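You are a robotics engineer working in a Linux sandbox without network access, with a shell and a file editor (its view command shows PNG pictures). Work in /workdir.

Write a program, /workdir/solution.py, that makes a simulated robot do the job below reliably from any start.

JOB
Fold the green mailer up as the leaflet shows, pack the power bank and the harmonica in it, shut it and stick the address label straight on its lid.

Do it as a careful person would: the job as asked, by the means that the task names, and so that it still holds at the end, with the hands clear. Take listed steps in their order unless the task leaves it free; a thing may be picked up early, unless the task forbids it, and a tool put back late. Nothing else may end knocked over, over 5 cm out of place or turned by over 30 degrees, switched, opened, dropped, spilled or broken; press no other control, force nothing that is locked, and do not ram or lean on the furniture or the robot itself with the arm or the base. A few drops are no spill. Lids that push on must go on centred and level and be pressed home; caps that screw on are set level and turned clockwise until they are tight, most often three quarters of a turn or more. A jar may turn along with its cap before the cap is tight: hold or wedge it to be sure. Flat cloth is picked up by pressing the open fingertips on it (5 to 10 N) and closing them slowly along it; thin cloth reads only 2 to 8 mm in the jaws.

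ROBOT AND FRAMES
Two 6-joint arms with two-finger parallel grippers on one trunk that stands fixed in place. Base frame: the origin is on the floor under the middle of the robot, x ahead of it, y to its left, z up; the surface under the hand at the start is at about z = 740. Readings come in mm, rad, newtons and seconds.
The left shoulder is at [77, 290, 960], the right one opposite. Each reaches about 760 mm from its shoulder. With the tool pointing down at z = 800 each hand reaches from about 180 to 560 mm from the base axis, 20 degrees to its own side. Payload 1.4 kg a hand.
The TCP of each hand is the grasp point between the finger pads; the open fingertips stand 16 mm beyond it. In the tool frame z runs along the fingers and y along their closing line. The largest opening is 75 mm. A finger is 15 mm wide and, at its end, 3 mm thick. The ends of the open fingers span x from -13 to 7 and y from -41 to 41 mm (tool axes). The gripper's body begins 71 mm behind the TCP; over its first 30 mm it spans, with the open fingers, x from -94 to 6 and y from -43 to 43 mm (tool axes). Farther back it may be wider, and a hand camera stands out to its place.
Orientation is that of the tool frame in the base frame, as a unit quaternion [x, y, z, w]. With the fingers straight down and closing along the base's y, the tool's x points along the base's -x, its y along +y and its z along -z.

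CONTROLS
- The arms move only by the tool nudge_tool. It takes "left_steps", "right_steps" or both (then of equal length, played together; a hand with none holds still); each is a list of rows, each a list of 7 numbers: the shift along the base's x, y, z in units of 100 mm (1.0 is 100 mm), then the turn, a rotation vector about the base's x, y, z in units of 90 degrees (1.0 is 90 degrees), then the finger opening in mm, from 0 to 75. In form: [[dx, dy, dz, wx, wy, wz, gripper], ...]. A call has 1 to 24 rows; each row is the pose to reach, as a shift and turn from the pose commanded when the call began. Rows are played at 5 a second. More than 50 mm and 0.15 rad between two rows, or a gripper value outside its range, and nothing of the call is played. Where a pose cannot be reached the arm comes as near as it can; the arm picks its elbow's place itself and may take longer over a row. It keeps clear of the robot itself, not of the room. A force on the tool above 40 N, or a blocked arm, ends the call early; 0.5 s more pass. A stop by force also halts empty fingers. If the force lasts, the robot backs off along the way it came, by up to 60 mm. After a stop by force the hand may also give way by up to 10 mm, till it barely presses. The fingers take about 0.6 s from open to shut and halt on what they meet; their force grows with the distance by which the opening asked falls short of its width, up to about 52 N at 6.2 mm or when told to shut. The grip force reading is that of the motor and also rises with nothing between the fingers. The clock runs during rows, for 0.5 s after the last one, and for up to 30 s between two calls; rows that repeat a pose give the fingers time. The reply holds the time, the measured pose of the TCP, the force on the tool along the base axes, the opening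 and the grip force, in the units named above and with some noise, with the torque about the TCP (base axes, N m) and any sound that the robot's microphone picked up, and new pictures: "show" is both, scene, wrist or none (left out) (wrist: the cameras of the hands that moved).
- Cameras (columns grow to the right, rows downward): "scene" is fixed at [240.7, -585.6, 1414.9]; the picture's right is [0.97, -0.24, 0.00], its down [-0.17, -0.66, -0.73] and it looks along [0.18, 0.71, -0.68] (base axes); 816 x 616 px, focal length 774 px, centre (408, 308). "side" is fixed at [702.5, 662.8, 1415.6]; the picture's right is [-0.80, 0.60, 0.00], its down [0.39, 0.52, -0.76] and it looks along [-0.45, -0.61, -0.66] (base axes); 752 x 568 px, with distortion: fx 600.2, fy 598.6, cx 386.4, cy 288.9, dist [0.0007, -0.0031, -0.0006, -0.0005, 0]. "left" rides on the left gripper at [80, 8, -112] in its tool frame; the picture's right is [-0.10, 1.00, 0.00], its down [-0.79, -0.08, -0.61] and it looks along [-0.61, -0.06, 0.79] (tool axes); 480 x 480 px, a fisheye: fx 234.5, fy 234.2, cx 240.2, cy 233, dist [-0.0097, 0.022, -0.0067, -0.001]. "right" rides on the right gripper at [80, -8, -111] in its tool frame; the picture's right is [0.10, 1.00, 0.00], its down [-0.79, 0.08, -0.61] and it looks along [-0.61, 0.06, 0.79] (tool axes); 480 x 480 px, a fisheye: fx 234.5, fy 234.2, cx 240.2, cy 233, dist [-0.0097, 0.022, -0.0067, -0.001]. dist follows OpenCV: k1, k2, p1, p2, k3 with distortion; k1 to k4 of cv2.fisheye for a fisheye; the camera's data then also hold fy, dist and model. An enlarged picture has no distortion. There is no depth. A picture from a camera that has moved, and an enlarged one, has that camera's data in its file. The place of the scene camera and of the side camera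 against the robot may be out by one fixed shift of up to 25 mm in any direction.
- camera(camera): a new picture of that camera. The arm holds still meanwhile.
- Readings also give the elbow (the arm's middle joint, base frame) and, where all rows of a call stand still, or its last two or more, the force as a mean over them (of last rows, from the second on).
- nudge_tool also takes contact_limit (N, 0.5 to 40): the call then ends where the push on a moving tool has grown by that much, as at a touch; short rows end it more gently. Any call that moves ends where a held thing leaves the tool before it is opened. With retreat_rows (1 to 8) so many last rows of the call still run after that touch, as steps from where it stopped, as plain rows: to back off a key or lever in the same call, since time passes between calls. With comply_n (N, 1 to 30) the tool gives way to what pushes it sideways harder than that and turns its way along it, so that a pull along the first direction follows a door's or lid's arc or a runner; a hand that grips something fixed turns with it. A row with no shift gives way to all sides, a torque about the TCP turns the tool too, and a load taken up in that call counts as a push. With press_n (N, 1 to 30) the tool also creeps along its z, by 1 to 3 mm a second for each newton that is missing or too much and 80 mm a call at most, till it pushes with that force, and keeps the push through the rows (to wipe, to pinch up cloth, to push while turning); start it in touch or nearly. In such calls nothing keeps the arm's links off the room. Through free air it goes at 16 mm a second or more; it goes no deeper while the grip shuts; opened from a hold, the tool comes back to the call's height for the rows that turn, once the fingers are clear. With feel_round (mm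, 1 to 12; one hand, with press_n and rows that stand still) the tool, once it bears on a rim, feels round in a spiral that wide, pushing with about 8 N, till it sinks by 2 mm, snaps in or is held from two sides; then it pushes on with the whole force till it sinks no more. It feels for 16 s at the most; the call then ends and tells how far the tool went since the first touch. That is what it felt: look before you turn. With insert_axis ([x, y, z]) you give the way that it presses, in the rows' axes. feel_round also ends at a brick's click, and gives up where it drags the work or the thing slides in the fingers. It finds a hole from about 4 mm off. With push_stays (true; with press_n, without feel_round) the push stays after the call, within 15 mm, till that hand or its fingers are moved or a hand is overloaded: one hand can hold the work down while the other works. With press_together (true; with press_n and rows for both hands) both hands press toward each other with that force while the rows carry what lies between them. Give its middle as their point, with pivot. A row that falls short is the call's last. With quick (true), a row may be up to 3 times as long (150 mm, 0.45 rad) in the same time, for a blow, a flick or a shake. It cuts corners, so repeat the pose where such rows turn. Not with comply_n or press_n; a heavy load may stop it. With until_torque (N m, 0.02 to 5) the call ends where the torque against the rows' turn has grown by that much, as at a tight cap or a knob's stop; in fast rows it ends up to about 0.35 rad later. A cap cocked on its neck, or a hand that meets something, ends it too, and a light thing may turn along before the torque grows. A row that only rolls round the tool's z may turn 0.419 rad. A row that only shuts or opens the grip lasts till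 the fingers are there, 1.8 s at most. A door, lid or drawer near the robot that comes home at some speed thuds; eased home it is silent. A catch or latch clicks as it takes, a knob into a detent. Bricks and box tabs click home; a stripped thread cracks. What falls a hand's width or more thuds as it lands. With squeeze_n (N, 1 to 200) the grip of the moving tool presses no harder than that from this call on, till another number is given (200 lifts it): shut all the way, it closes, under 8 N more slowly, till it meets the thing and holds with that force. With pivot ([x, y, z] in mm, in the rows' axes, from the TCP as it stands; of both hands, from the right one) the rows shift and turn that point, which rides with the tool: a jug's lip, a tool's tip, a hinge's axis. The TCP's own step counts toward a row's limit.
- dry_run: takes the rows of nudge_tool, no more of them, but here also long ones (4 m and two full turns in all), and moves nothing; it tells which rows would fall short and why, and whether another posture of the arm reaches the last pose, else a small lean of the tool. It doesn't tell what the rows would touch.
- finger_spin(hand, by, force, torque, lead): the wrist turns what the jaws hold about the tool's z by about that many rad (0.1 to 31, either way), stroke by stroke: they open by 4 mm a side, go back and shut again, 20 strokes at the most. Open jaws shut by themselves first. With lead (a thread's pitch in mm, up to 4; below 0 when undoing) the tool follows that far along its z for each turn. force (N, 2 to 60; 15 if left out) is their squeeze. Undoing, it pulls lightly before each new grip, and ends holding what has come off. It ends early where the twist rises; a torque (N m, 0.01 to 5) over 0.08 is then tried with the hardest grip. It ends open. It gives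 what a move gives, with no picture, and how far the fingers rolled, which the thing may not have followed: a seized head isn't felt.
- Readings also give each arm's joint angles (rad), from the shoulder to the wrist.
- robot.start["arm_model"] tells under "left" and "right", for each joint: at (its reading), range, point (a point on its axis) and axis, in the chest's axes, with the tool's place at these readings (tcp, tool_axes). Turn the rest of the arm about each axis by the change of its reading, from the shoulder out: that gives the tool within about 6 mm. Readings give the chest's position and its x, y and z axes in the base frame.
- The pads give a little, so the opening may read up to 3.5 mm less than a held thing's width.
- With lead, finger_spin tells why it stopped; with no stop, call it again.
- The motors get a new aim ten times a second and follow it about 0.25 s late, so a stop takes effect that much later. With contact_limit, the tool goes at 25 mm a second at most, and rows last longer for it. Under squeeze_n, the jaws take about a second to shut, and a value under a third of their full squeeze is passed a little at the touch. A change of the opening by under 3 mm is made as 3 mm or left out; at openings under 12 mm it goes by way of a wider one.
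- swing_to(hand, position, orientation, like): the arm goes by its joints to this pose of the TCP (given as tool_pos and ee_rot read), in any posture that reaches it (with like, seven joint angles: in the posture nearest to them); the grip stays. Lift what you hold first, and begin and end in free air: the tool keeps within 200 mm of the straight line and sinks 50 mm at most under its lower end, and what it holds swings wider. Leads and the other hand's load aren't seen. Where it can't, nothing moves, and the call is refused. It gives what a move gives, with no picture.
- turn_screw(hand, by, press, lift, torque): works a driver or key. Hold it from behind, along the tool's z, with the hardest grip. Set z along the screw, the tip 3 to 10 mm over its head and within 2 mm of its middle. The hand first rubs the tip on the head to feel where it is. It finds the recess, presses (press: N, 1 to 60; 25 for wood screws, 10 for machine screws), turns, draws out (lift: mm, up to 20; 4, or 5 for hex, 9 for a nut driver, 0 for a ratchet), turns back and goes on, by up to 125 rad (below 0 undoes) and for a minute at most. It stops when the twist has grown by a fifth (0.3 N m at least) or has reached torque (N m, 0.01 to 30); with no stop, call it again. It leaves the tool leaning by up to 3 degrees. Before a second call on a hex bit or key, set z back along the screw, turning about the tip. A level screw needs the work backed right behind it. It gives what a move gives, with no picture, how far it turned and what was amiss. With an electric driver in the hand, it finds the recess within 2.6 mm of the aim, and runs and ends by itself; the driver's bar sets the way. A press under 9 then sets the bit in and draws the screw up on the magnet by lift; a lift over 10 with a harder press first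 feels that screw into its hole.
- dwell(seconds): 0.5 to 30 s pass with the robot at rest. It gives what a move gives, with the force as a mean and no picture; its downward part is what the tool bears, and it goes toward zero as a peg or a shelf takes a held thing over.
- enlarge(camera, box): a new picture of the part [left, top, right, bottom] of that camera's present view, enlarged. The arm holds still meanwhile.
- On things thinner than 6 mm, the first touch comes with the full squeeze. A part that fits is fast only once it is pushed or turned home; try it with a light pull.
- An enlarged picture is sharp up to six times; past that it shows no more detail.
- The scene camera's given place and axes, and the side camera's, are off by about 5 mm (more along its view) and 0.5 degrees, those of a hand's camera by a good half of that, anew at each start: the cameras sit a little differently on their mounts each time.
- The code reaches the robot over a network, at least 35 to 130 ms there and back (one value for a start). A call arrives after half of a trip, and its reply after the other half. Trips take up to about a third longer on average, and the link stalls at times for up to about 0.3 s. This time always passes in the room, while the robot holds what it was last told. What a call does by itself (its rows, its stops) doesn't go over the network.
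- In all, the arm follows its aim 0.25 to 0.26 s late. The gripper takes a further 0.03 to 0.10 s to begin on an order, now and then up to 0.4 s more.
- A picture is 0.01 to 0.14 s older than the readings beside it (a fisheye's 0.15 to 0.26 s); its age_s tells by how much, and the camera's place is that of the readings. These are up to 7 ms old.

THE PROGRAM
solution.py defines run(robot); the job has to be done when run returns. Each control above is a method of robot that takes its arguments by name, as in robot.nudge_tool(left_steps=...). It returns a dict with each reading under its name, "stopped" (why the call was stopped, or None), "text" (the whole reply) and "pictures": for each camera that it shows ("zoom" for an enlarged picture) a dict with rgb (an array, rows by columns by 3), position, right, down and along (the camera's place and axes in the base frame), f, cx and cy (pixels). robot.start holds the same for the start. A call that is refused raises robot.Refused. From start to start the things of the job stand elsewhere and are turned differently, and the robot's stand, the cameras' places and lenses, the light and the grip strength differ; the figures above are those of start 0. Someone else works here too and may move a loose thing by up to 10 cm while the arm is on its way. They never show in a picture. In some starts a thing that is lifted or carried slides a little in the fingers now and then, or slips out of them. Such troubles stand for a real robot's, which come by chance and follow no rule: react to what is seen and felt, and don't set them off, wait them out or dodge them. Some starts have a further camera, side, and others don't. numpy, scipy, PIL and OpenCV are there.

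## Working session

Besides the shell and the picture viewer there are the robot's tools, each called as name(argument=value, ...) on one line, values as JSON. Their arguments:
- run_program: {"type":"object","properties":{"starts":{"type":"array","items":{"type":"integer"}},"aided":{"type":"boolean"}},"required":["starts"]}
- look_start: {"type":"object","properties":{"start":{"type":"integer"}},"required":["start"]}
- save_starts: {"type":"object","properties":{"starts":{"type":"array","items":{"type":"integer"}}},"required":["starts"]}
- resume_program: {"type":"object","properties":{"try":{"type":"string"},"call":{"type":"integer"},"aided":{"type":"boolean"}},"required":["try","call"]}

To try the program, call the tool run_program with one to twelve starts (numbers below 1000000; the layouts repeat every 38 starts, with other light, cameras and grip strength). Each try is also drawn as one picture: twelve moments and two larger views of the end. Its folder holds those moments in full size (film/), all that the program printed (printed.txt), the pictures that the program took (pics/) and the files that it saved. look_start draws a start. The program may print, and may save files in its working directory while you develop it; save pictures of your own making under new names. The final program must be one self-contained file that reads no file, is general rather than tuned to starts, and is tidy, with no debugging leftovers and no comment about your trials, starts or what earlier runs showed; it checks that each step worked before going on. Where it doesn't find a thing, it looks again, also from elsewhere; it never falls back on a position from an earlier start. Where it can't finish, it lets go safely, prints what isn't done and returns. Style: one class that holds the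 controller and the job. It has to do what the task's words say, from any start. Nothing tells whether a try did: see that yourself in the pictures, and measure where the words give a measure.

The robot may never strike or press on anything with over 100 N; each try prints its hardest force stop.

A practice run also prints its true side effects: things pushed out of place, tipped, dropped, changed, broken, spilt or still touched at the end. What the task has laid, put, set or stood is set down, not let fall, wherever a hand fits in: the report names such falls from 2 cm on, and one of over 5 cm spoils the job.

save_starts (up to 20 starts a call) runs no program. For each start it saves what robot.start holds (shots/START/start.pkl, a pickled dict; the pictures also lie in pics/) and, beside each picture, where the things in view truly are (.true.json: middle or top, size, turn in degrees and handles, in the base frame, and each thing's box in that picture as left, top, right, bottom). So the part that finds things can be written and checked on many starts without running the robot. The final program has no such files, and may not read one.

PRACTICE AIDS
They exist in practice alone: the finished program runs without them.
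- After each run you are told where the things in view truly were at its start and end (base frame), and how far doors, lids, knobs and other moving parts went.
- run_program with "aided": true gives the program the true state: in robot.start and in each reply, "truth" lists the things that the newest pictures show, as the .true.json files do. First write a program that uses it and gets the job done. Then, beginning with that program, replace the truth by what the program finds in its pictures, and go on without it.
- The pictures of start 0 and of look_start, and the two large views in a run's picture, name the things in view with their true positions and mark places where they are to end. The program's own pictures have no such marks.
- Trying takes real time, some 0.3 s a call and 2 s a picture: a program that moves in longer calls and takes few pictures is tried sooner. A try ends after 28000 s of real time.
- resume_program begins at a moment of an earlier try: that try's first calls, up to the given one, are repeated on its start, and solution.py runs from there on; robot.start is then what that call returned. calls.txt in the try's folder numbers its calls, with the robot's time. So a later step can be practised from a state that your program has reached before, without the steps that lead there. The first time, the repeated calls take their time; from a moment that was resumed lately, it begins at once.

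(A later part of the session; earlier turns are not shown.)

```bash
cd /workdir; sed -n 1,470p dev/core.py
```

```text
"""Folds the green mailer, packs it, shuts it and labels it."""
import functools
import re

import cv2
import numpy as np
from scipy.ndimage import map_coordinates
from scipy.spatial.transform import Rotation

TUNE = dict(bias=-0.2, drop=8, red=1.6, tan=3, prior=15, still=30)
HANDS = ("left", "right")
OTHER = {"left": "right", "right": "left"}
SIDE = {"left": -1, "right": 1}
DEG = np.pi / 180
UP = np.array([0.0, 0.0, 1.0])
TABLE = 740.0
CARD = 3.0
JOINTS = [0, 1, 3, 4, 5, 6]
TIP = np.array([1.0, 0.0, 16.0])

CELL = 4.0
GRID = np.dstack(np.meshgrid(np.arange(-60, 1000, CELL), np.arange(-880, 800, CELL), indexing="ij"))
WIDEST = 62 * DEG

# Half length, half width, and the heights of foot and top.
THINGS = {"power bank": (44, 23, TABLE, TABLE + 18), "harmonica": (46, 13, TABLE, TABLE + 18),
          "label": (28, 42, TABLE + 75, TABLE + 75)}
ITEMS = ("power bank", "harmonica")

# An arm's errors: joint zeros, backlash, sag, shift and turn of its foot, shift and turn of its camera.
ARM_MEAN = np.r_[0, 0, 0.7, 0, 0, 0, 0.15, 0.1, 0.03, 0.15, 0.13, 0.18, 0.05, -0.27, 0.85, 0.35,
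                 0, 0, -1.5, 0, -0.75, 0, np.zeros(6)]
ARM_SPREAD = np.r_[0.6, 1, 1, 3.5, 2, 2.5, [0.04] * 6, 0.04, 0.08, 0.25, 0.25,
                   14, 8, 5, 0.7, 0.6, 0.3, 3, 3, 3, 0.25, 0.25, 0.25]
FRICTION = np.array([0.33, 1.35, 0.9, 1.15, 1.05, 0.88]) * DEG
STIFFNESS = np.array([80.0, 80.0, 80.0, 10.0, 10.0, 10.0]) * 1000


def mirrored(points):
    return [(-x, y) for x, y in points[::-1]]


def blank_panels():
    """The flat blank: name -> (parent, point on the hinge, hinge axis, outline, numbers of the cut edges)."""
    notch = [(5, -108.7), (8.7, -112.5), (10, -117.8), (99.9, -117.8), (99.9, -58.9)]
    tuck = [(88, 231.2), (88, 266), (84.3, 275.7), (78, 282.6), (67, 286.3)]
    panels = {
        "base": (None, (0, 0), (1, 0), [(103.3, -58.9), (103.3, 58.9), (-103.3, 58.9), (-103.3, -58.9)], []),
        "front": ("base", (0, -58.9), (-1, 0), mirrored(notch) + [(0, -107.5)] + notch, [1, 8]),
        "back": ("base", (0, 58.9), (1, 0), [(99.9, 58.9), (99.9, 116.7), (-99.9, 116.7), (-99.9, 58.9)], []),
        "lid": ("back", (0, 116.7), (1, 0), [(92.1, 116.7), (92.1, 231.2), (-92.1, 231.2), (-92.1, 116.7)], []),
        "tuck": ("lid", (0, 231.2), (1, 0), tuck + mirrored(tuck), range(9)),
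    }
    ear = [(99.9, 62.7), (153, 62.7), (156.2, 66), (156.2, 99.7), (132, 113.6), (99.9, 116.1)]
    wing = [(92.1, 120), (101, 122.7), (112.6, 129.8), (123.2, 140), (133.4, 154.2), (142.1, 170.5),
            (142.1, 209.8), (92.1, 227.8)]
    sides = {
        "front ear": ("front", 99.9, [(x, -y) for x, y in ear[::-1]], range(5)),
        "back ear": ("back", 99.9, ear, range(5)),
        "outer": ("base", 103.3, [(103.3, -61), (161.2, -61), (161.2, 61), (103.3, 61)], [0, 2]),
        "top": ("outer", 161.2, [(161.2, -57.3), (168.1, -57), (168.1, 57), (161.2, 57.3)], []),
        "inner": ("top", 168.1, [(168.1, -57), (226.1, -53.7), (226.1, 53.7), (168.1, 57)], range(3)),
        "wing": ("lid", 92.1, wing, range(7)),
    }
    for side, sign in (("right", 1), ("left", -1)):
        for name, (parent, x, outline, cut) in sides.items():
            parent = f"{side} {parent}" if parent in sides else parent
            if sign < 0:
                outline, cut = mirrored(outline), [len(outline) - 2 - k for k in cut]
            panels[f"{side} {name}"] = (parent, (sign * x, 0), (0, -sign), outline, cut)
    return {name: (parent, np.array([*point, 0.0]), np.array([*axis, 0.0]), np.array(outline, float), list(cut))
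            for name, (parent, point, axis, outline, cut) in panels.items()}


def prism(outline, cut):
    """The planes (normal, offset) that bound a panel, and which of them are cut edges."""
    sides = np.roll(outline, -1, 0) - outline
    planes = np.c_[sides[:, 1], -sides[:, 0], np.zeros(len(sides))]
    planes = np.c_[planes, (planes[:, :2] * outline).sum(1)]
    outer = (planes[:, :2] @ outline.T).max(1) < planes[:, 3] + 1e-6
    return (np.vstack([planes[outer], (0, 0, 1, CARD / 2), (0, 0, -1, CARD / 2)]),
            np.r_[np.isin(np.arange(len(sides)), cut)[outer], False, False])


def branch(name):
    """A panel and all that hang on it."""
    return [name] + [below for child, panel in PANELS.items() if panel[0] == name for below in branch(child)]


PANELS = blank_panels()
PRISMS = {name: prism(*panel[3:]) for name, panel in PANELS.items()}
NAMES = list(PANELS)
BLANK = [panel[3] for panel in PANELS.values()]
ARM_AT = {"left": slice(0, 28), "right": slice(28, 56)}
BOX_AT = slice(56, 59)
FOLD_AT = {name: 58 + k for k, name in enumerate(NAMES) if k}
STATES = 58 + len(NAMES)


class Unfinished(Exception):
    """A step that could not be done."""


def unit(v):
    v = np.asarray(v, float)
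    return v / np.maximum(np.linalg.norm(v, axis=-1, keepdims=True), 1e-12)


def skew(v):
    return np.array([[0, -v[2], v[1]], [v[2], 0, -v[0]], [-v[1], v[0], 0]])


def turn(vector):
    angle = np.sqrt(np.dot(vector, vector))
    if angle < 1e-12:
        return np.eye(3)
    k = skew(np.asarray(vector) / angle)
    return np.eye(3) + np.sin(angle) * k + (1 - np.cos(angle)) * k @ k


def turn_of(matrix):
    return cv2.Rodrigues(np.ascontiguousarray(matrix))[0].ravel()


def frame(position=(0, 0, 0), axes=np.eye(3)):
    t = np.eye(4)
    t[:3, :3], t[:3, 3] = axes, position
    return t


def hinge(point, vector):
    r = turn(vector)
    return frame(point - r @ point, r)


def inverse(t):
    return frame(-t[:3, :3].T @ t[:3, 3], t[:3, :3].T)


def apply(t, points):
    return np.asarray(points, float) @ t[:3, :3].T + t[:3, 3]


def angle_between(a, b):
    return np.linalg.norm(turn_of(b[:3, :3] @ a[:3, :3].T))


def blend(a, b, share):
    """The pose that lies the given share of the way from a to b."""
    return frame(a[:3, 3] + share * (b[:3, 3] - a[:3, 3]), turn(share * turn_of(b[:3, :3] @ a[:3, :3].T)) @ a[:3, :3])


def hold_at(point, heading, lean_x=0.0, lean_y=0.0):
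    """A fingertip pose: the camera side faces the heading, and the wrist leans toward +x and +y (degrees)."""
    c, s = np.cos(heading * DEG), np.sin(heading * DEG)
    down = np.array([[c, s, 0], [s, -c, 0], [0, 0, -1.0]])
    return frame(point, turn(np.array([-lean_y, lean_x, 0]) * DEG) @ down)


def project(lens, local):
    """Pixels (centres at whole numbers) of points given in the camera's axes."""
    x, y, z = local[..., 0], local[..., 1], local[..., 2]
    if lens.get("model") == "fisheye":
        radius = np.hypot(x, y) + 1e-9
        angle = np.arctan2(radius, z)
        scale = angle * np.polyval([*lens["dist"][::-1], 1], angle ** 2) / radius
    else:
        scale = 1 / np.maximum(z, 1e-3)
    return np.stack([lens["cx"] + lens["f"] * scale * x, lens["cy"] + lens.get("fy", lens["f"]) * scale * y], -1) - 0.5


def disc(radius):
    return cv2.getStructuringElement(cv2.MORPH_ELLIPSE, (2 * radius + 1, 2 * radius + 1))


def rectangle(left, right, near, far):
    return np.array([(left, near), (right, near), (right, far), (left, far)], float)


def laid(outline, place):
    """An outline, turned and shifted to a place (x, y, degrees), or to each of many."""
    place = np.asarray(place, float)
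    points = (outline[..., 0] + 1j * outline[..., 1]) * np.exp(1j * DEG * place[..., 2:]) + place[..., :1] + 1j * place[..., 1:2]
    return np.stack([points.real, points.imag], -1).reshape(place.shape[:-1] + outline.shape)


def on_map(cells, points):
    return map_coordinates(cells, np.moveaxis((points - GRID[0, 0]) / CELL, -1, 0), order=1, mode="nearest")


def shortfall(value, least, scale):
    """A cost that grows with how far a value falls short of the least that will do."""
    return (np.maximum(least - value, 0) / scale) ** 2


def drawn(outlines, origin=GRID[0, 0], shape=GRID.shape[:2]):
    """The cells of the map that some outlines cover."""
    cells = np.zeros(shape, np.uint8)
    for outline in outlines:
        cv2.fillPoly(cells, [np.round((outline - origin)[:, ::-1] / CELL).astype(np.int32)], 1)
    return cells


def distance_from(cells):
    return cv2.distanceTransform(np.uint8(cells == 0), cv2.DIST_L2, 5) * CELL


def best_place(layers, yaws, allowed=True):
    """The score and place at which a pattern fits best. Each layer is (map, outlines it fills, outlines left out)."""
    best, radius = (-1, None), int(max(np.linalg.norm(np.vstack(layer[1]), axis=1).max() for layer in layers) / CELL) + 2
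    for yaw in yaws:
        scores = []
        for evidence, *outlines in layers:
            filled, left_out = (drawn([laid(outline, (0, 0, yaw)) for outline in part], -radius * CELL, (2 * radius + 1,) * 2)
                                for part in outlines)
            pattern = np.float32(filled > left_out)
            scores.append(cv2.filter2D(np.float32(evidence), -1, pattern / pattern.sum(), borderType=cv2.BORDER_CONSTANT))
        score = np.where(allowed, (np.mean(scores, 0) + np.min(scores, 0)) / 2, -1)
        if score.max() > best[0]:
            best = score.max(), np.r_[GRID[np.unravel_index(score.argmax(), score.shape)], yaw]
    return best


def best_rectangle(evidence, centre):
    """The outline of the rectangle round a point that takes in the most of a map's evidence."""
    steps, middle, best = np.arange(-1440, 1441, 8.0), 180, (-np.inf, None)
    for yaw in range(90):
        points = laid(np.dstack(np.meshgrid(steps, steps, indexing="ij")), (*centre, yaw))
        cells, spans = sample(evidence, (points - GRID[0, 0])[..., ::-1] / CELL), [(middle - 20, middle + 20)] * 2
        for axis in (0, 1, 0, 1):
            sums = np.nan_to_num(np.moveaxis(cells, axis, 0)[:, slice(*spans[1 - axis])], nan=-0.1).sum(1).cumsum()
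            spans[axis] = sums[:middle].argmin(), middle + sums[middle:].argmax()
        if (score := sums[spans[1][1]] - sums[spans[1][0]]) > best[0]:
            best = score, laid(rectangle(*steps[np.ravel(spans)] + 4), (*centre, yaw))
    return best[1]


def placed(place, height=TABLE):
    return frame([*place[:2], height], turn(place[2] * DEG * UP))


def sample(image, pixels):
    return map_coordinates(image, [pixels[..., 1], pixels[..., 0]], order=1, mode="constant", cval=np.nan)


def inside(outline, points):
    a, b = outline, np.roll(outline, -1, 0)
    x, y = points[..., 0, None], points[..., 1, None]
    rise = np.where(b[:, 1] == a[:, 1], 1e-9, b[:, 1] - a[:, 1])
    crossed = ((a[:, 1] > y) != (b[:, 1] > y)) & (x < a[:, 0] + (y - a[:, 1]) * (b[:, 0] - a[:, 0]) / rise)
    return crossed.sum(-1) % 2 == 1


@functools.lru_cache(maxsize=None)
def hand_balls(opening):
    """Balls (x, y, z, radius) that cover a gripper, its wrist and its camera, in the fingertips' frame."""
    balls = []
    for depth in (2, 7, 13, 20, 28, 36, 45, 54, 62):
        back = np.interp(depth, [0, 7, 29, 50, 63, 70], [-6, -12, -32, -52, -72, -95])
        half = np.interp(depth, [0, 6, 26, 70], [2.5, 3, 7, 27]) / 2
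        for x in np.linspace(back + half, 6 - half, int((6 - back) / max(2 * half, 8)) + 2):
            balls += [(x, side * (opening / 2 + half), -depth, half) for side in (-1, 1)]
    wide = max(46, opening / 2 + 27) - 10
    balls += [(x, y, -depth, 10) for x in np.linspace(-85, -4, 6) for y in np.linspace(-wide, wide, 7) for depth in (81, 95)]
    balls += [(-45, 0, -depth, 31) for depth in (125, 150, 175)]
    balls += [(x, 0, -136, 8) for x in range(-5, 75, 13)] + [(85, 0, -136, 23)]
    return np.array(balls)


def block_gaps(block, balls):
    """How far each ball is from a block (pose, half sizes), and the direction away from it."""
    pose, half = block
    local = apply(inverse(pose), balls[:, :3])
    over = abs(local) - half
    outside = np.maximum(over, 0) + 1e-6 * (over == over.max(1, keepdims=True))
    gaps = np.linalg.norm(outside, axis=1) + np.minimum(over.max(1), 0) - balls[:, 3]
    return gaps, unit(outside * np.sign(local)) @ pose[:3, :3].T


def panel_gaps(frames, name, balls):
    """How far each ball is from a panel."""
    local, a = apply(inverse(frames[name]), balls[:, :3]), PANELS[name][3]
    side = np.roll(a, -1, 0) - a
    offset = local[:, None, :2] - a
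    share = np.clip((offset * side).sum(2) / (side ** 2).sum(1), 0, 1)
    beside = np.linalg.norm(offset - share[..., None] * side, axis=2).min(1) * ~inside(a, local[:, :2])
    return np.hypot(beside, np.maximum(abs(local[:, 2]) - CARD / 2, 0)) - balls[:, 3]


def cast(frames, names, eye, rays, behind=None):
    """For rays (3 x n) from an eye: one over the distance to the nearest of some panels, and whether a cut edge is hit."""
    nearest, edge = (np.zeros(rays.shape[1], np.float32), np.zeros(rays.shape[1], bool)) if behind is None else map(np.copy, behind)
    for name in names:
        planes, cut = PRISMS[name]
        normals = planes[:, :3] @ frames[name][:3, :3].T
        gaps = planes[:, 3] + normals @ (frames[name][:3, 3] - eye)
        crossings = np.float32(normals / gaps[:, None]) @ rays
        entry = crossings[gaps < 0].min(0, initial=1)
        hit = np.nonzero(entry > np.maximum(crossings[gaps > 0].max(0), nearest))[0]
        nearest[hit] = entry[hit]
        edge[hit] = (crossings[cut & (gaps < 0)][:, hit] == entry[hit]).any(0)
    return nearest, edge


def rays_through(lens, pixels):
    """The directions (camera axes) in which pixels of a fisheye look."""
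    flat = (pixels + 0.5 - [lens["cx"], lens["cy"]]) / [lens["f"], lens["fy"]]
    radius, angles = np.linalg.norm(flat, axis=-1), np.linspace(0, 1.6, 200)
    angle = np.interp(radius, angles * np.polyval([*lens["dist"][::-1], 1], angles ** 2), angles)
    return np.c_[unit(flat) * np.sin(angle)[:, None], np.cos(angle)]


class MailerJob:
    """The controller of both arms, the estimate of arms and mailer, and the steps of the job."""

    def __init__(self, robot):
        self.robot = robot
        self.reply = robot.start
        self.model, self.joints, self.command, self.aim, self.way = {}, {}, {}, {}, {}
        self.lag, self.lag_spread, self.grip, self.goal, self.mount = {}, {}, {}, {}, {}
        self.obstacles, self.clicks = {}, 0
        chest = np.array(robot.start["chest position"])
        for hand in HANDS:
            m = robot.start["arm_model"][hand]
            axes = Rotation.from_matrix(np.array(m["tool_axes"]).T).as_matrix()
            self.model[hand] = dict(at=np.array(m["at"])[JOINTS], range=np.array(m["range"])[JOINTS],
                                    point=np.array(m["point"])[JOINTS] + chest, axis=unit(m["axis"])[JOINTS],
                                    tool=frame(np.array(m["tcp"]) + chest, axes))
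            self.way[hand] = np.zeros(6)
            self.lag[hand] = np.stack([np.zeros(6), FRICTION], 1)
            self.lag_spread[hand] = np.array([np.diag([0.3 * f, 0.3 * f]) ** 2 for f in FRICTION])
            self.grip[hand] = robot.start[f"{hand}_opening"]
        self.state = np.r_[ARM_MEAN, ARM_MEAN, np.zeros(STATES - 56)]
        self.spread = np.diag(np.r_[ARM_SPREAD, ARM_SPREAD, 30, 30, 8, np.full(STATES - 59, 0.05)] ** 2)
        self.note(robot.start)
        for hand in HANDS:
            self.command[hand], self.aim[hand] = self.read_tool(hand), self.joints[hand]
            self.goal[hand] = self.tip(hand)

    def trace(self, *what):
        pass

    # ---- the arms

    def chain(self, hand, q):
        """The tool's pose at these joint angles, and each joint's point and axis."""
        m, t = self.model[hand], np.eye(4)
        points, axes = np.empty((6, 3)), np.empty((6, 3))
        for j in range(6):
            points[j], axes[j] = apply(t, m["point"][j]), t[:3, :3] @ m["axis"][j]
            t = t @ hinge(m["point"][j], m["axis"][j] * (q[j] - m["at"][j]))
        return t @ m["tool"], points, axes

    def solve(self, hand, tip, seed, limits):
        """Joint angles within limits for a fingertip pose, its place before its lean, and how far they miss it."""
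        q = np.clip(seed, *limits.T)
        weight = np.array([1, 1, 1, 35, 35, 35.0])
        for _ in range(50):
            t, points, axes = self.chain(hand, q)
            place = apply(t, TIP)
            error = np.r_[tip[:3, 3] - place, turn_of(tip[:3, :3] @ t[:3, :3].T)] * weight
            jacobian = np.vstack([np.cross(axes, place - points).T, axes.T]) * weight[:, None]
            for _ in range(2):
                step = np.linalg.solve(jacobian.T @ jacobian + 9 * np.eye(6), jacobian.T @ error)
                stuck = ((q <= limits[:, 0]) & (step < 0)) | ((q >= limits[:, 1]) & (step > 0))
                if not stuck.any():
                    break
                jacobian[:, stuck] = 0
            if abs(step).max() < 1e-4:
                break
            q = np.clip(q + step * min(1, 0.3 / abs(step).max()), *limits.T)
        return q, np.linalg.norm(error)

    def weight_torques(self, hand, q):
        tool, points, axes = self.chain(hand, q)
        places = np.array([(points[1] + points[2]) / 2, (points[2] + points[3]) / 2, points[4],
                           apply(tool, [-44, 0, -120])])
        weights = np.outer([1.2, 1.0, 0.7, 0.7], -9.81 * UP)
        return np.array([np.cross(places[j:] - points[j + 1], weights[j:]).sum(0) @ axes[j + 1]
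                         for j in range(4)]) / 1000

    def joint_errors(self, hand, q, way, state):
        c = state[ARM_AT[hand]]
        return (c[:6] - c[6:12] * way + np.r_[0, c[12:16] * self.weight_torques(hand, q), 0]) * DEG

    def foot(self, hand, state):
        c = state[ARM_AT[hand]]
        return frame(c[16:19]) @ hinge(self.model[hand]["point"][0], c[19:22] * DEG)

    def correction(self, hand, q, way, state):
        """What takes a pose as read to where it truly is."""
        true = self.chain(hand, q + self.joint_errors(hand, q, way, state))[0]
        return self.foot(hand, state) @ true @ inverse(self.chain(hand, q)[0])

    def read_tool(self, hand):
        return frame(self.reply[f"{hand}_tool_pos"], Rotation.from_quat(self.reply[f"{hand}_ee_rot"]).as_matrix())

    def tip(self, hand):
        """The true pose of the fingertips' end."""
        fix = self.correction(hand, self.joints[hand], self.way[hand], self.state)
        return fix @ self.read_tool(hand) @ frame(TIP)

    def motors_for(self, hand, tip, seed):
        """The joint readings at which the fingertips truly have this pose, and by how much they miss it."""
        errors = self.joint_errors(hand, seed, 0, self.state)
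        limits = self.model[hand]["range"] + errors[:, None] + [0.05, -0.05]
        target = inverse(self.foot(hand, self.state)) @ tip
        q, miss = self.solve(hand, target, seed + errors, limits)
        if miss > 5:
            q, miss = min((q, miss), self.solve(hand, target, np.r_[q[0], 0.3, 1.9, 0, 1.57, 0], limits), key=lambda found: found[1])
        return q - self.joint_errors(hand, q - errors, 0, self.state), miss

    def arm_balls(self, hand, q, opening):
        """Balls that cover the hand and the forearm at these joint readings."""
        tool, points, _ = self.chain(hand, q + self.joint_errors(hand, q, 0, self.state))
        foot, balls = self.foot(hand, self.state), hand_balls(round(opening)).copy()
        balls[:, :3] = apply(foot @ tool @ frame(TIP), balls[:, :3])
        links = [points[4] + s * (points[3] - points[4]) for s in (0, 0.5)]
        links += [points[3] + s * (points[2] - points[3]) for s in np.linspace(0, 1, 7)]
        return np.vstack([balls, np.c_[apply(foot, links), np.full(len(links), 45.0)]])

    def blocks(self, hand):
        """What a hand has to keep clear of, each with its margin: the robot's own platform and the things seen."""
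        return [(self.foot(hand, self.state) @ frame([-40, 0, 700]), np.array([214, 900, 206.0])), *self.obstacles.values()]

    def leaned_clear(self, hand, pose, opening):
        """The pose, leaned about the fingertips as far as it takes to clear the blocks."""
        shape = hand_balls(round(opening))
        shape, blocks = shape[shape[:, 2] < -40], self.blocks(hand)
        for _ in range(16):
            balls = np.c_[apply(pose, shape[:, :3]), shape[:, 3]]
            gaps, away = min((block_gaps(block, balls) for block in blocks), key=lambda result: result[0].min())
            k = gaps.argmin()
            if gaps[k] > -0.5:
                return pose
            lever = np.cross(balls[k, :3] - pose[:3, 3], away[k])
            pose = frame(pose[:3, 3], turn(unit(lever) * min(-gaps[k] / np.linalg.norm(lever), 1.5 * DEG)) @ pose[:3, :3])
        if gaps[k] < -6:
            raise Unfinished(f"the {hand} hand has no room at {np.round(pose[:3, 3])}")
        return pose

    def call(self, control, **arguments):
        try:
            return self.note(getattr(self.robot, control)(**arguments))
        except self.robot.Refused as refusal:
            raise Unfinished(f"the robot refused a move ({refusal})") from None

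    def note(self, reply):
        if "left_tool_pos" in reply:
            self.reply = reply
            for line in reply.get("text", "").split("\n"):
                if line.startswith("heard"):
                    self.clicks += line.count("click")
                    self.trace("SOUND", None, line[7:60])
            for hand in HANDS:
                self.joints[hand] = np.array(reply[f"{hand}_joint angles"])[JOINTS]
        return reply

    def learn_lag(self, hand):
        """Updates how far each joint rests behind its aim, from a move through free air."""
        for j in np.nonzero(abs(self.way[hand]) > 0.99)[0]:
            row = np.array([1, self.way[hand][j]])
            spread = self.lag_spread[hand][j] + np.diag([0.08, 0.04]) ** 2 * FRICTION[j] ** 2
            gain = spread @ row / (row @ spread @ row + (0.15 * FRICTION[j]) ** 2)
            surprise = self.aim[hand][j] - self.joints[hand][j] - row @ self.lag[hand][j]
            self.lag[hand][j] += gain * np.clip(surprise, -FRICTION[j], FRICTION[j])
            self.lag_spread[hand][j] = spread - np.outer(gain, row @ spread)

    def aims(self, hand, track):
        """The motors' aims and ways along a track of (fingertip pose, opening, push), with friction made up for."""
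```

```bash
cd /workdir; sed -n 470,887p dev/core.py; cat dev/devrun.py
```

```text
        """The motors' aims and ways along a track of (fingertip pose, opening, push), with friction made up for."""
        q, way, result = self.joints[hand], self.way[hand], []
        limits = self.model[hand]["range"]
        for pose, opening, push in track:
            new, miss = self.motors_for(hand, self.leaned_clear(hand, pose, opening), q)
            if miss > 10:
                raise Unfinished(f"the {hand} hand cannot reach {np.round(pose[:3, 3])}")
            way = np.clip(way + (new - q) / (0.1 * DEG), -1, 1)
            q = new
            aim = q + self.lag[hand][:, 0] + (self.lag[hand][:, 1] + self.state[ARM_AT[hand]][6:12] * DEG) * way
            if push is not None:
                tool, points, axes = self.chain(hand, q)
                aim = aim + np.cross(axes, apply(tool, TIP) - points) @ push / STIFFNESS
            result.append((np.clip(aim, limits[:, 0] + 0.01, limits[:, 1] - 0.01), way, opening))
        return result

    def play(self, tracks, free=True, rest=1, **options):
        """Plays tracks of equal length for one or both hands."""
        hands = list(tracks)
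        planned = {hand: self.aims(hand, tracks[hand]) for hand in hands}
        rows = self.spaced([dict(zip(hands, row)) for row in zip(*planned.values())])
        rows += rows[-1:] * rest
        for first in range(0, len(rows), 24):
            if not self.send(rows[first:first + 24], options):
                return False
        for hand in hands:
            self.goal[hand] = tracks[hand][-1][0]
            if free:
                self.learn_lag(hand)
        return True

    def spaced(self, rows, longest=42):
        """The rows, with more put in wherever a step would be too long."""
        result, last = [], dict(self.aim)
        for row in rows:
            parts = 1
            for hand in row:
                a, b = self.chain(hand, last[hand])[0], self.chain(hand, row[hand][0])[0]
                parts = max(parts, np.linalg.norm(b[:3, 3] - a[:3, 3]) / longest, angle_between(a, b) / 0.13)
            for share in np.linspace(0, 1, int(np.ceil(parts)) + 1)[1:]:
                result.append({hand: (last[hand] + share * (row[hand][0] - last[hand]), *row[hand][1:]) for hand in row})
            last = {hand: row[hand][0] for hand in row}
        return result

    def send(self, rows, options):
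        steps = {}
        for hand in rows[0]:
            start, steps[f"{hand}_steps"] = self.command[hand], []
            for row in rows:
                pose = self.chain(hand, row[hand][0])[0]
                step = np.r_[(pose[:3, 3] - start[:3, 3]) / 100, turn_of(pose[:3, :3] @ start[:3, :3].T) / (np.pi / 2)]
                steps[f"{hand}_steps"].append([*map(float, step), float(row[hand][2])])
        reply = self.call("nudge_tool", **steps, **options)
        for hand in rows[0]:
            self.aim[hand], self.way[hand], self.grip[hand] = rows[-1][hand]
            self.command[hand] = self.chain(hand, self.aim[hand])[0]
        short = [hand for hand in HANDS if reply["stopped"] or f"{hand} hand out of reach" in reply["text"]]
        if short:
            self.trace("NOTE", None, [line[:130] for line in reply["text"].split("\n") if "row" in line])
        meant = {hand: (self.aim[hand], self.way[hand], self.grip[hand]) for hand in HANDS}
        for hand in short:
            self.command[hand], self.aim[hand] = self.read_tool(hand), self.joints[hand]
        if "left the tool" in (reply["stopped"] or ""):
            done = min(int(re.search(r"row (\d+)", reply["stopped"])[1]), len(rows) - 1)
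            rest = self.spaced([{**meant, **row} for row in rows[done:]], 12)
            return all(self.send(rest[first:first + 24], options) for first in range(0, len(rest), 24))
        for hand in short:
            self.goal[hand] = self.tip(hand)
        if reply["stopped"]:
            raise Unfinished("a hand met something")
        return not short

    def track(self, hand, poses, step, opening=None, push=None):
        """Even steps from the hand's last goal through the given poses. In a wide turn the hand turns as its joints lead it."""
        opening = self.grip[hand] if opening is None else opening
        result, last = [], self.goal[hand]
        for pose in poses:
            stops = [pose]
            if angle_between(last, pose) > 60 * DEG:
                first, _ = self.motors_for(hand, last, self.joints[hand])
                way = self.motors_for(hand, pose, first)[0] - first
                stops[:0] = [frame(blend(last, pose, s)[:3, 3], self.chain(hand, first + s * way)[0][:3, :3]) for s in (0.25, 0.5, 0.75)]
            for stop in stops:
                count = max(np.linalg.norm(stop[:3, 3] - last[:3, 3]) / step, angle_between(last, stop) / min(0.12, step / 100), 1)
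                result += [(blend(last, stop, s), opening, push) for s in np.linspace(0, 1, int(np.ceil(count)) + 1)[1:]]
                last = stop
        return result

    def move(self, hand, *poses, step=25.0, opening=None, push=None, free=True, rest=1, **options):
        return self.play({hand: self.track(hand, poses, step, opening, push)}, free and push is None, rest, **options)

    def settle(self, hand, within=1.0):
        """Corrects what is left of the way to the goal."""
        for _ in range(3):
            if np.linalg.norm(self.tip(hand)[:3, 3] - self.goal[hand][:3, 3]) < within:
                break
            self.move(hand, self.goal[hand])

    def swing(self, hand, tip):
        """Goes to a pose in free air by the joints, which also makes the commanded pose known."""
        q, _ = self.motors_for(hand, tip, self.joints[hand])
        pose = self.chain(hand, q)[0]
        before = self.joints[hand]
        self.call("swing_to", hand=hand, position=pose[:3, 3].tolist(), like=np.insert(q, 2, 0).tolist(),
                  orientation=Rotation.from_matrix(pose[:3, :3]).as_quat().tolist())
        self.command[hand], self.aim[hand], self.goal[hand] = pose, q, tip
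        self.way[hand] = np.clip((self.joints[hand] - before) / (0.1 * DEG), -1, 1)

    # ---- pictures

    def view_of(self, hand, picture):
        rgb = picture["rgb"].astype(np.float32)
        axes = Rotation.from_matrix(np.stack([picture["right"], picture["down"], picture["along"]], 1)).as_matrix()
        soft = cv2.GaussianBlur(rgb, (0, 0), 0.7)
        red, green, blue = cv2.split(soft)
        card, light = (green - red > 0.2 * (green + red + 10)) & (green > 0.95 * blue), soft.mean(2)
        face = np.clip((green - red - 0.12 * (green + red)) / 5, -1, 1) * (green > 0.9 * blue - 2)
        face = np.where((light < 60) & (red < 1.15 * green + 2), np.maximum(face, 0), face)
        view = dict(hand=hand, grip=self.grip[hand], lens={k: v for k, v in picture.items() if k != "rgb"}, rgb=picture["rgb"],
                    read=frame(picture["position"], axes), joints=self.joints[hand], way=self.way[hand],
                    green=green - TUNE["red"] * red, light=light, card=np.float32(card), face=face,
                    warmth=np.log((red + 4) / (blue + 4)), tint=np.log((green + 4) / np.sqrt((red + 4) * (blue + 4))))
        own, other = hand_balls(round(self.grip[hand])), self.arm_balls(OTHER[hand], self.joints[OTHER[hand]], self.grip[OTHER[hand]])
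        own, masked = own[own[:, 0] < 10], np.zeros(card.shape, np.uint8)
        for to_camera, balls in ((inverse(view["read"]) @ self.read_tool(hand) @ frame(TIP), own),
                                 (inverse(self.camera_pose(view, self.state)), other)):
            local = apply(to_camera, balls[:, :3])
            for pixel, size in zip(project(picture, local), (balls[:, 3] + 6) / np.linalg.norm(local, axis=1) * picture["f"]):
                cv2.circle(masked, (int(pixel[0]), int(pixel[1])), int(size), 1, -1)
        return dict(view, masked=masked > 0)

    def look(self, hand):
        return self.view_of(hand, self.robot.camera(camera=hand)["pictures"][hand])

    def camera_pose(self, view, state):
        c = state[ARM_AT[view["hand"]]]
        fix = self.correction(view["hand"], view["joints"], view["way"], state)
        return fix @ view["read"] @ frame(c[22:25], turn(c[25:] * DEG))

    def camera_slopes(self, view, state):
        """How the camera shifts and turns (world axes) with each of its arm's errors."""
        hand, camera = view["hand"], self.camera_pose(view, state)
        _, points, axes = self.chain(hand, view["joints"] + self.joint_errors(hand, view["joints"], view["way"], state))
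        place = camera[:3, 3]
        joints = np.vstack([np.cross(axes, place - apply(self.foot(hand, state), points)).T, axes.T]) * DEG
        foot = np.block([[np.eye(3), -skew(place - points[0]) * DEG], [np.zeros((3, 3)), np.eye(3) * DEG]])
        mount = np.kron(np.diag([1, DEG]), camera[:3, :3])
        return np.hstack([joints, -joints * view["way"], joints[:, 1:5] * self.weight_torques(hand, view["joints"]),
                          foot, mount])

    # ---- the mailer's model

    def box(self, state=None):
        """The mailer's frame: under the middle of its base, x to its right side, y toward its lid."""
        return placed((self.state if state is None else state)[BOX_AT])

    def fold(self, name):
        return self.state[FOLD_AT[name]]

    def panel_frames(self, state):
        frames = {"base": self.box(state) @ frame(UP * CARD / 2)}
        for name, (parent, point, axis, _, _) in PANELS.items():
            if parent:
                frames[name] = frames[parent] @ hinge(point, axis * state[FOLD_AT[name]] * DEG)
        return frames

    def edge_points(self, frames, eye):
        """Points on the rims of the faces that the eye sees: place, outward direction, edge direction, panel."""
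        result = []
        for k, name in enumerate(NAMES):
            t, outline = frames[name], PANELS[name][3]
            face = np.sign(apply(inverse(t), eye)[2]) * CARD / 2
            for a, b in zip(outline, np.roll(outline, -1, 0)):
                length = np.linalg.norm(b - a)
                count, along = int((length - 3) / 5), (b - a) / length
                for s in 2 + (length - 4) * (np.arange(count) + 0.5) / max(count, 1):
                    result.append(np.r_[apply(t, [*(a + s * along), face]), t[:3, :2] @ [along[1], -along[0]],
                                        t[:3, :2] @ along, k])
        result = np.array(result)
        return result[:, :3], result[:, 3:6], result[:, 6:9], result[:, 9].astype(int)

    def find_edges(self, view, camera, frames, reach):
        """Seeks the mailer's edges within reach (pixels) of where they are expected."""
        def hits(pixels):
            return cast(frames, NAMES, eye, np.float32(camera[:3, :3] @ rays_through(view["lens"], pixels).T))

        eye, back = camera[:3, 3], inverse(camera)
        points, outward, along, owners = self.edge_points(frames, eye)
        pixel = project(view["lens"], apply(back, points))
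        tangent = unit(project(view["lens"], apply(back, points + along)) - pixel)
        normal = np.stack([tangent[:, 1], -tangent[:, 0]], 1)
        normal *= np.sign(((project(view["lens"], apply(back, points + outward)) - pixel) * normal).sum(1))[:, None]
        offsets = np.arange(-reach - 1, reach + 1.01, 0.5)
        profile = sample(view["green"], pixel[:, None] + offsets[:, None] * normal[:, None])
        drop = np.nan_to_num(profile[:, :-2] - profile[:, 2:])
        best = np.argmax(drop[:, 1:-1] * (1 - 0.3 * abs(offsets[2:-2]) / reach), 1) + 1
        a, b, c = (drop[np.arange(len(points)), best + k] for k in (-1, 0, 1))
        offset = offsets[best + 1] + 0.5 * np.clip(0.5 * (a - c) / np.minimum(a - 2 * b + c, -1e-6), -1, 1) + TUNE["bias"]
        found = pixel + offset[:, None] * normal
        good = (b > TUNE["drop"]) & (b >= np.maximum(a, c)) & (sample(view["face"], found - 2.5 * normal) > 0.05)
        good &= sample(np.float32(view["masked"]), found + 3 * normal) * (sample(view["light"], found + 3 * normal) < 70) == 0
        (within, _), (next_to, edge), (beyond, _) = (hits(pixel + step * normal) for step in (-0.2, 0.9, 3))
        good &= within * (np.linalg.norm(points - eye, axis=1) - 2) < 1
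        good &= edge | (next_to == 0) & (beyond == 0)
        return points[good], owners[good], found[good], normal[good]

    def point_slopes(self, frames, points, owners):
        """How points of the panels move with the mailer's place and folds."""
        slopes = np.zeros((len(points), 3, STATES))
        slopes[:, 0, 56] = slopes[:, 1, 57] = 1
        slopes[:, :, 58] = np.cross(UP, points - frames["base"][:3, 3]) * DEG
        for k in np.unique(owners):
            name, mine = NAMES[k], owners == k
            while name != "base":
                parent, point, axis, _, _ = PANELS[name]
                t = frames[name]
                slopes[mine, :, FOLD_AT[name]] = np.cross(t[:3, :3] @ axis, points[mine] - apply(t, point)) * DEG
                name = parent
        return slopes

    def absorb(self, view, reaches=(8, 5, 3, 2.5, 2.5), guess=None):
        """Fits the estimate of the arm and the mailer to a picture. Returns the number of edge points that fit."""
        prior = np.r_[self.state, np.zeros(6)]
        information = np.zeros((STATES + 6, STATES + 6))
        information[:STATES, :STATES] = np.linalg.inv(self.spread)
        information[STATES:, STATES:] = np.diag(1 / np.array([0.5, 0.5, 0.5, 0.1 * DEG, 0.1 * DEG, 0.1 * DEG]) ** 2)
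        x = np.r_[self.state if guess is None else guess, np.zeros(6)]

        def camera_at(x):
            camera = self.camera_pose(view, x)
            return frame(camera[:3, 3] + x[-6:-3], turn(x[-3:]) @ camera[:3, :3])

        for reach in reaches:
            frames = self.panel_frames(x)
            points, owners, found, normal = self.find_edges(view, camera_at(x), frames, reach)
            if len(points) < 8:
                return 0
            flat = np.array([apply(inverse(frames[NAMES[k]]), p) for p, k in zip(points, owners)])
            for _ in range(3):
                frames, camera = self.panel_frames(x), camera_at(x)
                stack = np.array([frames[name] for name in NAMES])[owners]
                points = np.einsum("nij,nj->ni", stack[:, :3, :3], flat) + stack[:, :3, 3]
                misses = [((project(view["lens"], apply(inverse(camera), points + d)) - found) * normal).sum(1)
                          for d in np.vstack([np.zeros(3), np.eye(3) * 0.1])]
                miss, pull = misses[0], (np.array(misses[1:]) - misses[0]).T / 0.1
                by_camera = -np.hstack([pull, np.cross(points - camera[:3, 3], pull)])
                slopes = np.hstack([np.einsum("ni,nis->ns", pull, self.point_slopes(frames, points, owners)), by_camera])
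                slopes[:, ARM_AT[view["hand"]]] = by_camera @ self.camera_slopes(view, x)
                weight = 1 / (1 + (miss / max(0.5, reach / 5)) ** 2) / max(0.7, reach / 5) ** 2
                total = information + (slopes.T * weight) @ slopes
< truncated lines 251-269 >
...def agreement(self, lines, state, names=NAMES, behind=(None, None, None)):
        """How well the mailer in a state agrees with the sight lines of some views."""
        frames, total = self.panel_frames(state), 0.0
        for (eye, rays, face, edge), rest in zip(lines, behind):
            nearest, cut = cast(frames, names, eye, rays, rest)
            total += face @ ((nearest > 0) & ~cut) + edge @ cut
        return total

    def climb(self, lines, state, steps):
        """Shifts and turns the mailer while that agrees better with the sight lines."""
        best = self.agreement(lines, state)
        moves = np.zeros((6, STATES))
        moves[:, BOX_AT] = np.vstack([np.eye(3), -np.eye(3)]) * [1, 1, 0.4]
        for step in steps:
            while True:
                scores = [self.agreement(lines, state + step * move) for move in moves]
                if max(scores) < best + 3:
                    break
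                best, state = max(scores), state + step * moves[np.argmax(scores)]
        return state

    def turn_folds(self, lines, state, expected, trusts):
        """Sets one fold after another to the angle that agrees best with the sight lines and with what is expected."""
        state = state.copy()
        for name, trust in trusts.items():
            k, moving, frames = FOLD_AT[name], branch(name), self.panel_frames(state)
            behind = [cast(frames, [other for other in NAMES if other not in moving], *line[:2]) for line in lines]

            def worth(angle):
                trial = np.r_[state[:k], angle, state[k + 1:]]
                return self.agreement(lines, trial, moving, behind) - trust * np.log(1 + ((angle - expected[k]) / 5) ** 2)

            angle = max([state[k], *np.arange(-50 if "ear" in name else -8, 116, 6.0)], key=worth)
            state[k] = max(angle + np.array([0, -3, -1.5, 1.5, 3]), key=worth)
        return state

    def fit_mailer(self, views, before):
        """Fits the mailer's place and folds to some views, and tells what share of the green in them that explains."""
        lines, expected = [self.sight_lines(view) for view in views], self.state.copy()
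        sides = {"front", "back", "lid", "tuck", *(view["hand"] for view in views)}
        trusts = {name: TUNE["prior"] if abs(expected[k] - before[k]) > 2 else TUNE["still"] for name, k in FOLD_AT.items() if name.split()[0] in sides}
        folds = [FOLD_AT[name] for name in trusts]
        choices = np.repeat([expected, self.climb(lines, expected, (24, 6))], 6, 0)
        choices[:, folds] += np.outer(np.tile(np.linspace(0, 1, 6), 2), (before - expected)[folds])
        state = max(choices, key=lambda choice: self.agreement(lines, choice) - 0.5 * abs(choice - expected).sum())
        for _ in range(3):
            last, state = state, self.turn_folds(lines, self.climb(lines, state, (6, 2)), expected, trusts)
            if abs(state - last).max() < 7:
                break
        spread = np.full(STATES, 0.001)
        spread[BOX_AT], spread[folds] = (3, 3, 1), 3
        self.state, self.spread = state, np.diag(spread ** 2)
        self.counts = [self.absorb(view, (3, 2.5, 2.5)) for view in views]
        return self.agreement(lines, self.state) / sum(np.maximum(line[2], 0).sum() + 500 for line in lines)

    def from_above(self, view, image, height=TABLE):
        """An image of the view, as it lies on the map's grid at a height."""
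        local = apply(inverse(self.camera_pose(view, self.state)), np.dstack([GRID, np.full(GRID.shape[:2], height)]))
        seen = local[..., 2] > np.cos(WIDEST) * np.linalg.norm(local, axis=-1)
        return np.where(seen, sample(np.float32(image), project(view["lens"], local)), np.nan)

    def evidence(self, views, kind, height):
        """How much the views agree, for each cell at a height, that it has a kind of colour (from -1 to 1)."""
        total, weight = 0, 0.1
        for view in views:
            votes = self.from_above(view, np.where(view["masked"], np.nan, 2 * self.colour(view, kind) - 1), height)
            eye = self.camera_pose(view, self.state)[:3, 3]
            steep = np.isfinite(votes) / (1 + ((GRID - eye[:2]) ** 2).sum(2) / (eye[2] - height) ** 2)
            total, weight = total + steep * np.nan_to_num(votes), weight + steep
        return total / weight

    def learn_table(self, views):
        """Takes the table's colour, as one camera shows it, from a ring round the flat blank."""
        gap = distance_from(drawn([laid(outline, self.state[BOX_AT]) for outline in BLANK]))
        colours = np.array([[self.from_above(view, view[key])[(gap > 8) & (gap < 50)] for view in views]
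                            for key in ("warmth", "tint", "light")]).reshape(3, -1)
        return np.median(colours[:, colours[2] > 62], 1)

    def shades(self, view):
        """How much paler than the table each pixel is (1 for a grey), and how light it is against the table."""
        warmth, _, light = self.table_colour[view["hand"]]
        light = view["light"] / light
        return (warmth - view["warmth"]) / np.clip(warmth, 0.27, 0.48) - 0.65 * np.clip(light - 1, -0.4, 0.5), light

    def colour(self, view, kind):
        """How far each pixel has a kind of colour, from 0 to 1."""
        def within(values, low, high, blur):
            return np.clip(np.minimum(values - low, high - values) / blur + 0.5, 0, 1)

        pale, light = self.shades(view)
        tint, plain = view["tint"] - self.table_colour[view["hand"]][1], 1 - view["card"]
        return {"table": lambda: within(pale, -1.5, 0.5, 0.2) * within(tint, -0.12, 0.1, 0.03) * within(light, 0.4, 9, 0.15),
                "edge": lambda: cv2.dilate(within(np.hypot(*np.gradient(np.log(light + 0.1))), 0.075, 9, 0.06), disc(3)),
                "steel": lambda: np.maximum(within(pale, 0.55, 2.4, 0.25), within(light, -9, 0.45, 0.15) * (pale < 2.4)) * plain,
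                "blue": lambda: within(pale, 2.2, 99, 0.7) * plain * within(light, 0.35, 9, 0.1),
                "white": lambda: within(pale, 0.55, 2.3, 0.25) * within(light, 0.55, 9, 0.5) * plain,
                "dark": lambda: within(light, -9, 0.58, 0.15) * plain}[kind]()

    def match_blank(self, view):
        """Where the flat blank fits a picture best, and the share of it that is seen there."""
        evidence = np.nan_to_num(self.from_above(view, np.where(view["card"] > 0, 1, -1.0 * (view["light"] > 60))))
        return best_place([(evidence, BLANK, [])], range(-180, 180, 4))

    def outline(self, name, margin=0.0):
        a, b = np.add(THINGS[name][:2], margin)
        return rectangle(-a, a, -b, b)

    def match_thing(self, name, views, allowed):
        """Where a thing fits some pictures best, and how well."""
        inner, outer, top = self.outline(name, -2), self.outline(name, 4), THINGS[name][3]
        if name == "label":
            layers = [(self.evidence(views, "white", top), [inner], []),
                      (self.evidence(views, "dark", top), [rectangle(-54, 54, 0, 90)], [outer])]
            return best_place(layers, range(-180, 180, 5), allowed)
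        evidence = self.evidence(views, "blue" if name == "power bank" else "steel", top)
        ends = [laid(rectangle(-8, 8, -14, 14), (side * (THINGS[name][0] + 22), 0, 0)) for side in (-1, 1)]
        layers = [(evidence, [inner], []), (-evidence, [self.outline(name, 28)], [self.outline(name, 12)]), (-evidence, ends, [])]
        if name == "harmonica":
            layers.append((self.evidence(views, "edge", top), [self.outline(name, 3)], [self.outline(name, -5)]))
        return best_place(layers, range(0, 180, 6), allowed)

    def fit_thing(self, name, view, place):
        """Fits a thing's outline to a picture. Returns its place, or None if it is not there."""
        a, b, foot, top = THINGS[name]
        back, (pale, light) = inverse(self.camera_pose(view, self.state)), self.shades(view)
        image = {"power bank": 0.4 * np.clip(pale, 0, 3), "harmonica": 0.8 * np.clip(pale, -0.25, 1.5) + np.clip(2 * light, 2.2, 4) * 0.7,
                 "label": np.clip(light, 0, 1.4) + 0.8 * np.clip(pale, 0, 1)}[name]
        image = np.where(view["masked"] & (view["light"] < 80), np.nan, image)
        ways = np.repeat([(1, 0), (-1, 0), (0, 1), (0, -1)], 2, 0)
        across = abs(ways[:, ::-1]) * [a - 5, b - 5] * np.tile([-1, 1], 4)[:, None]
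        middles = ways * [a, b] + across / 2
        slopes = np.c_[ways, (middles[:, 0] * ways[:, 1] - middles[:, 1] * ways[:, 0]) * DEG]
        for reach in (12, 7, 5):
            offsets = np.arange(-reach - 1.5, reach + 1.6, 0.5)
            flat = (ways * [a, b])[:, None, None] + across[:, None, None] * np.linspace(0, 1, 8)[:, None, None] + ways[:, None, None] * offsets[:, None]
            facing = ((apply(inverse(back @ placed(place)), np.zeros(3))[:2] - middles) * ways).sum(1) > 0
            heights = np.where(facing & (name == "power bank"), foot, top)[:, None, None, None] + 0 * flat[..., :1]
            profiles = sample(image, project(view["lens"], apply(back @ placed(place, 0), np.concatenate([flat, heights], -1))))
            seen = np.isfinite(profiles).all(2, keepdims=True)
            profile = np.where(seen, profiles, 0).sum(1) / np.maximum(seen.sum(1), 1)
            drops = profile[:, :-6] - profile[:, 6:]
            good = drops.max(1) > 0.15
            weights = np.maximum(drops - 0.8 * drops.max(1, keepdims=True), 1e-9)
            found = weights @ offsets[3:-3] / weights.sum(1)
            if good.sum() < 6:
                return None
            step = np.linalg.lstsq(slopes[good], found[good], rcond=None)[0]
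            place = np.r_[laid(step[:2], place), place[2] + step[2]]
        self.trace(name, None, drops.max(1).min(), found - slopes @ step)
        return place if (np.sort(abs(found - slopes @ step)[good])[-3:] < [3.6, 7, 8]).all() else None
import pickle,traceback,os
import job
from job import *
from devtools import *
KEEP=('hand','grip','lens','rgb','read','joints','way')
def slim(v):return {k:v[k] for k in KEEP}
def brief(f):return str({k.replace('right ','R').replace('left ','L'):round(v) for k,v in f.items() if abs(v)>1.4 and not(abs(v-90)<5.5 and k not in('lid','tuck') and 'wing' not in k)}).replace("'","").replace(' ','')
def true_box(reply):
    T=truth(reply);b=T.get('green mailer');A=[]
    for t in T.values():
        if 'pivot' in t:
            k=list(folds({'truth':[t]}))[0]
            if PANELS[k][0]=='base':A.append((PANELS[k][1][:2],t['pivot'][:2]))
    if b:A.append(([0,0],b['centre'][:2]))
    if len(A)<2:return np.r_[b['centre'][:2],b['yaw']] if b else None
    a=np.array([x for x,_ in A],float);c=np.array([x for _,x in A],float);am,cm=a.mean(0),c.mean(0);a-=am;c-=cm
    y=np.degrees(np.arctan2((a[:,0]*c[:,1]-a[:,1]*c[:,0]).sum(),(a*c).sum()))
    if b:y=b['yaw']+np.clip(wrapped(y-b['yaw']),-.5,.5);return np.r_[b['centre'][:2],y]
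    return np.r_[cm-laid(am,[0,0,y]),y]
class D(Job):
    mode='sync';stop=None;looks=[]
    def log(s,*a):
        with open('log.txt','a') as f:print(*a,file=f)
    def trace(s,tag,hand,*a):
        if not isinstance(s.robot,Counter):return
        a=[x if isinstance(x,(str,list,tuple)) else np.round(x,2 if np.ndim(x)==0 else 1) for x in a]
        if tag=='STEP':
            s.step=a[0];s.save()
            if s.stop and s.stop in a[0]:raise SystemExit
        if hand is None:return s.log(f'#{s.robot.n} t{s.reply["t"]:.0f}',tag,*a)
        f=brief(folds(s.reply));b=truth(s.reply).get('green mailer')
        if b:
            d=apply(inverse(s.box()),b['centre']);d=(round(d[0]),round(d[1]),round(wrapped(b['yaw']-s.state[58])),round(b['tilt']))
            if max(map(abs,d))>1:f+=f' box{d}'
        s.log(f'#{s.robot.n}' if tag else '   ',tag,*a,'err',s.local(hand)-s.local(hand,s.goal[hand][:3,3]),f)
    def save(s):
        d={k:v for k,v in s.__dict__.items() if k!='robot' and not callable(v)};d['views']=[{'hand':v['hand']} for v in s.views]
        pickle.dump((s.robot.n,d),open(f'ck_{s.robot.n}.pkl','wb'))
    def look(s,hand):
        v=Job.look(s,hand);s.reply=dict(s.reply,truth=s.robot.last.get('truth',[]));os.makedirs('v',exist_ok=True);s.looks=s.looks[-1:]+[s.reply['truth']]
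        pickle.dump(dict(slim(v),state=s.state,seen=s.seen,spread=s.spread,holder=s.holder,places=s.places,colour=getattr(s,'table_colour',0),other=(s.joints[OTHER[hand]],s.grip[OTHER[hand]]),truth=s.reply['truth'],step=getattr(s,'step','')),open(f'v/{s.robot.n}.pkl','wb'));return v
    def find_blank(s,view):
        b=true_box(s.reply)
        if s.mode in('sync','fix') and not s.views and b is not None:
            share,place=s.match_blank(view);s.state[BOX_AT]=b;s.spread[BOX_AT,BOX_AT]=np.diag([.1,.1,.01]);s.views.append(view)
            g=s.state.copy();g[BOX_AT]=[*place[:2],b[2]+wrapped(place[2]-b[2])];return s.absorb(view,(14,10,7,5,3,2.5,2.5),g)>40
        r=Job.find_blank(s,view)
        s.log('  blank',r,*([] if b is None else ['err',np.r_[(s.state[BOX_AT]-b)[:2],wrapped(s.state[58]-b[2])]]));return r
    def sight(s,hand,name):
        r=Job.sight(s,hand,name);t=truth(s.reply).get(name.replace('label','address label'));p=s.places[name]
        s.log('  sight',name,r and round(r,1),t and np.r_[p[:2]-t['centre'][:2],wrapped(2*(p[2]-t['yaw']))/2]);return r
    def see(s):
        if s.mode!='sync':
            s.looks=[];old=s.state[BOX_AT].copy();Job.see(s);f={};b=None
            for t in s.looks:f.update(folds({'truth':t}));c=true_box({'truth':t});b=b if c is None else c
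            e=None if b is None else np.r_[(s.state[BOX_AT]-b)[:2],wrapped(s.state[58]-b[2])]
            mine={k:s.fold(k) for k in FOLD_AT};bad={k:v for k,v in f.items() if abs(s.fold(k)-v)>5 and not(s.holder[0] and k.startswith(s.holder[0]))}
            s.log(f'#{s.robot.n} see',s.state[BOX_AT],'moved',s.state[BOX_AT]-old,brief(mine),f'{s.share:.2f}',s.counts,'ERR',e,'TRUE'+str({k:round(v) for k,v in bad.items()}) if bad else '')
            if s.mode=='fix':
                for k,v in bad.items():
                    if abs(s.fold(k)-v)>15 and k.split()[-1] not in('top','inner'):s.state[FOLD_AT[k]]=s.seen[FOLD_AT[k]]=v;s.log('FIXED',k)
            return
        f={};b=None
        for h in HANDS:
            if h!=s.holder[0]:
                s.look(h);f.update(folds(s.reply));c=true_box(s.reply);b=b if c is None else c
        old=s.state[BOX_AT].copy()
        for k,v in f.items():s.state[FOLD_AT[k]]=v
        if b is not None:s.state[BOX_AT]=[*b[:2],old[2]+wrapped(b[2]-old[2])]
        s.log(f'#{s.robot.n} see',s.state[BOX_AT],'moved',s.state[BOX_AT]-old,brief(f))
def go(robot,mode='sync',stop=None,ck=None,then=None):
    if ck:J=restore(D,robot,ck)
    else:J=D(robot);J.prepare();dev(J)
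    J.mode,J.stop=mode,stop
    try:
        if then:then(J)
        else:J.run()
    except SystemExit:print('stopped at',stop)
    except Exception:J.log(traceback.format_exc());print(traceback.format_exc()[-300:])
    J.save();J.log('END',J.robot.n,J.reply['t'])
```

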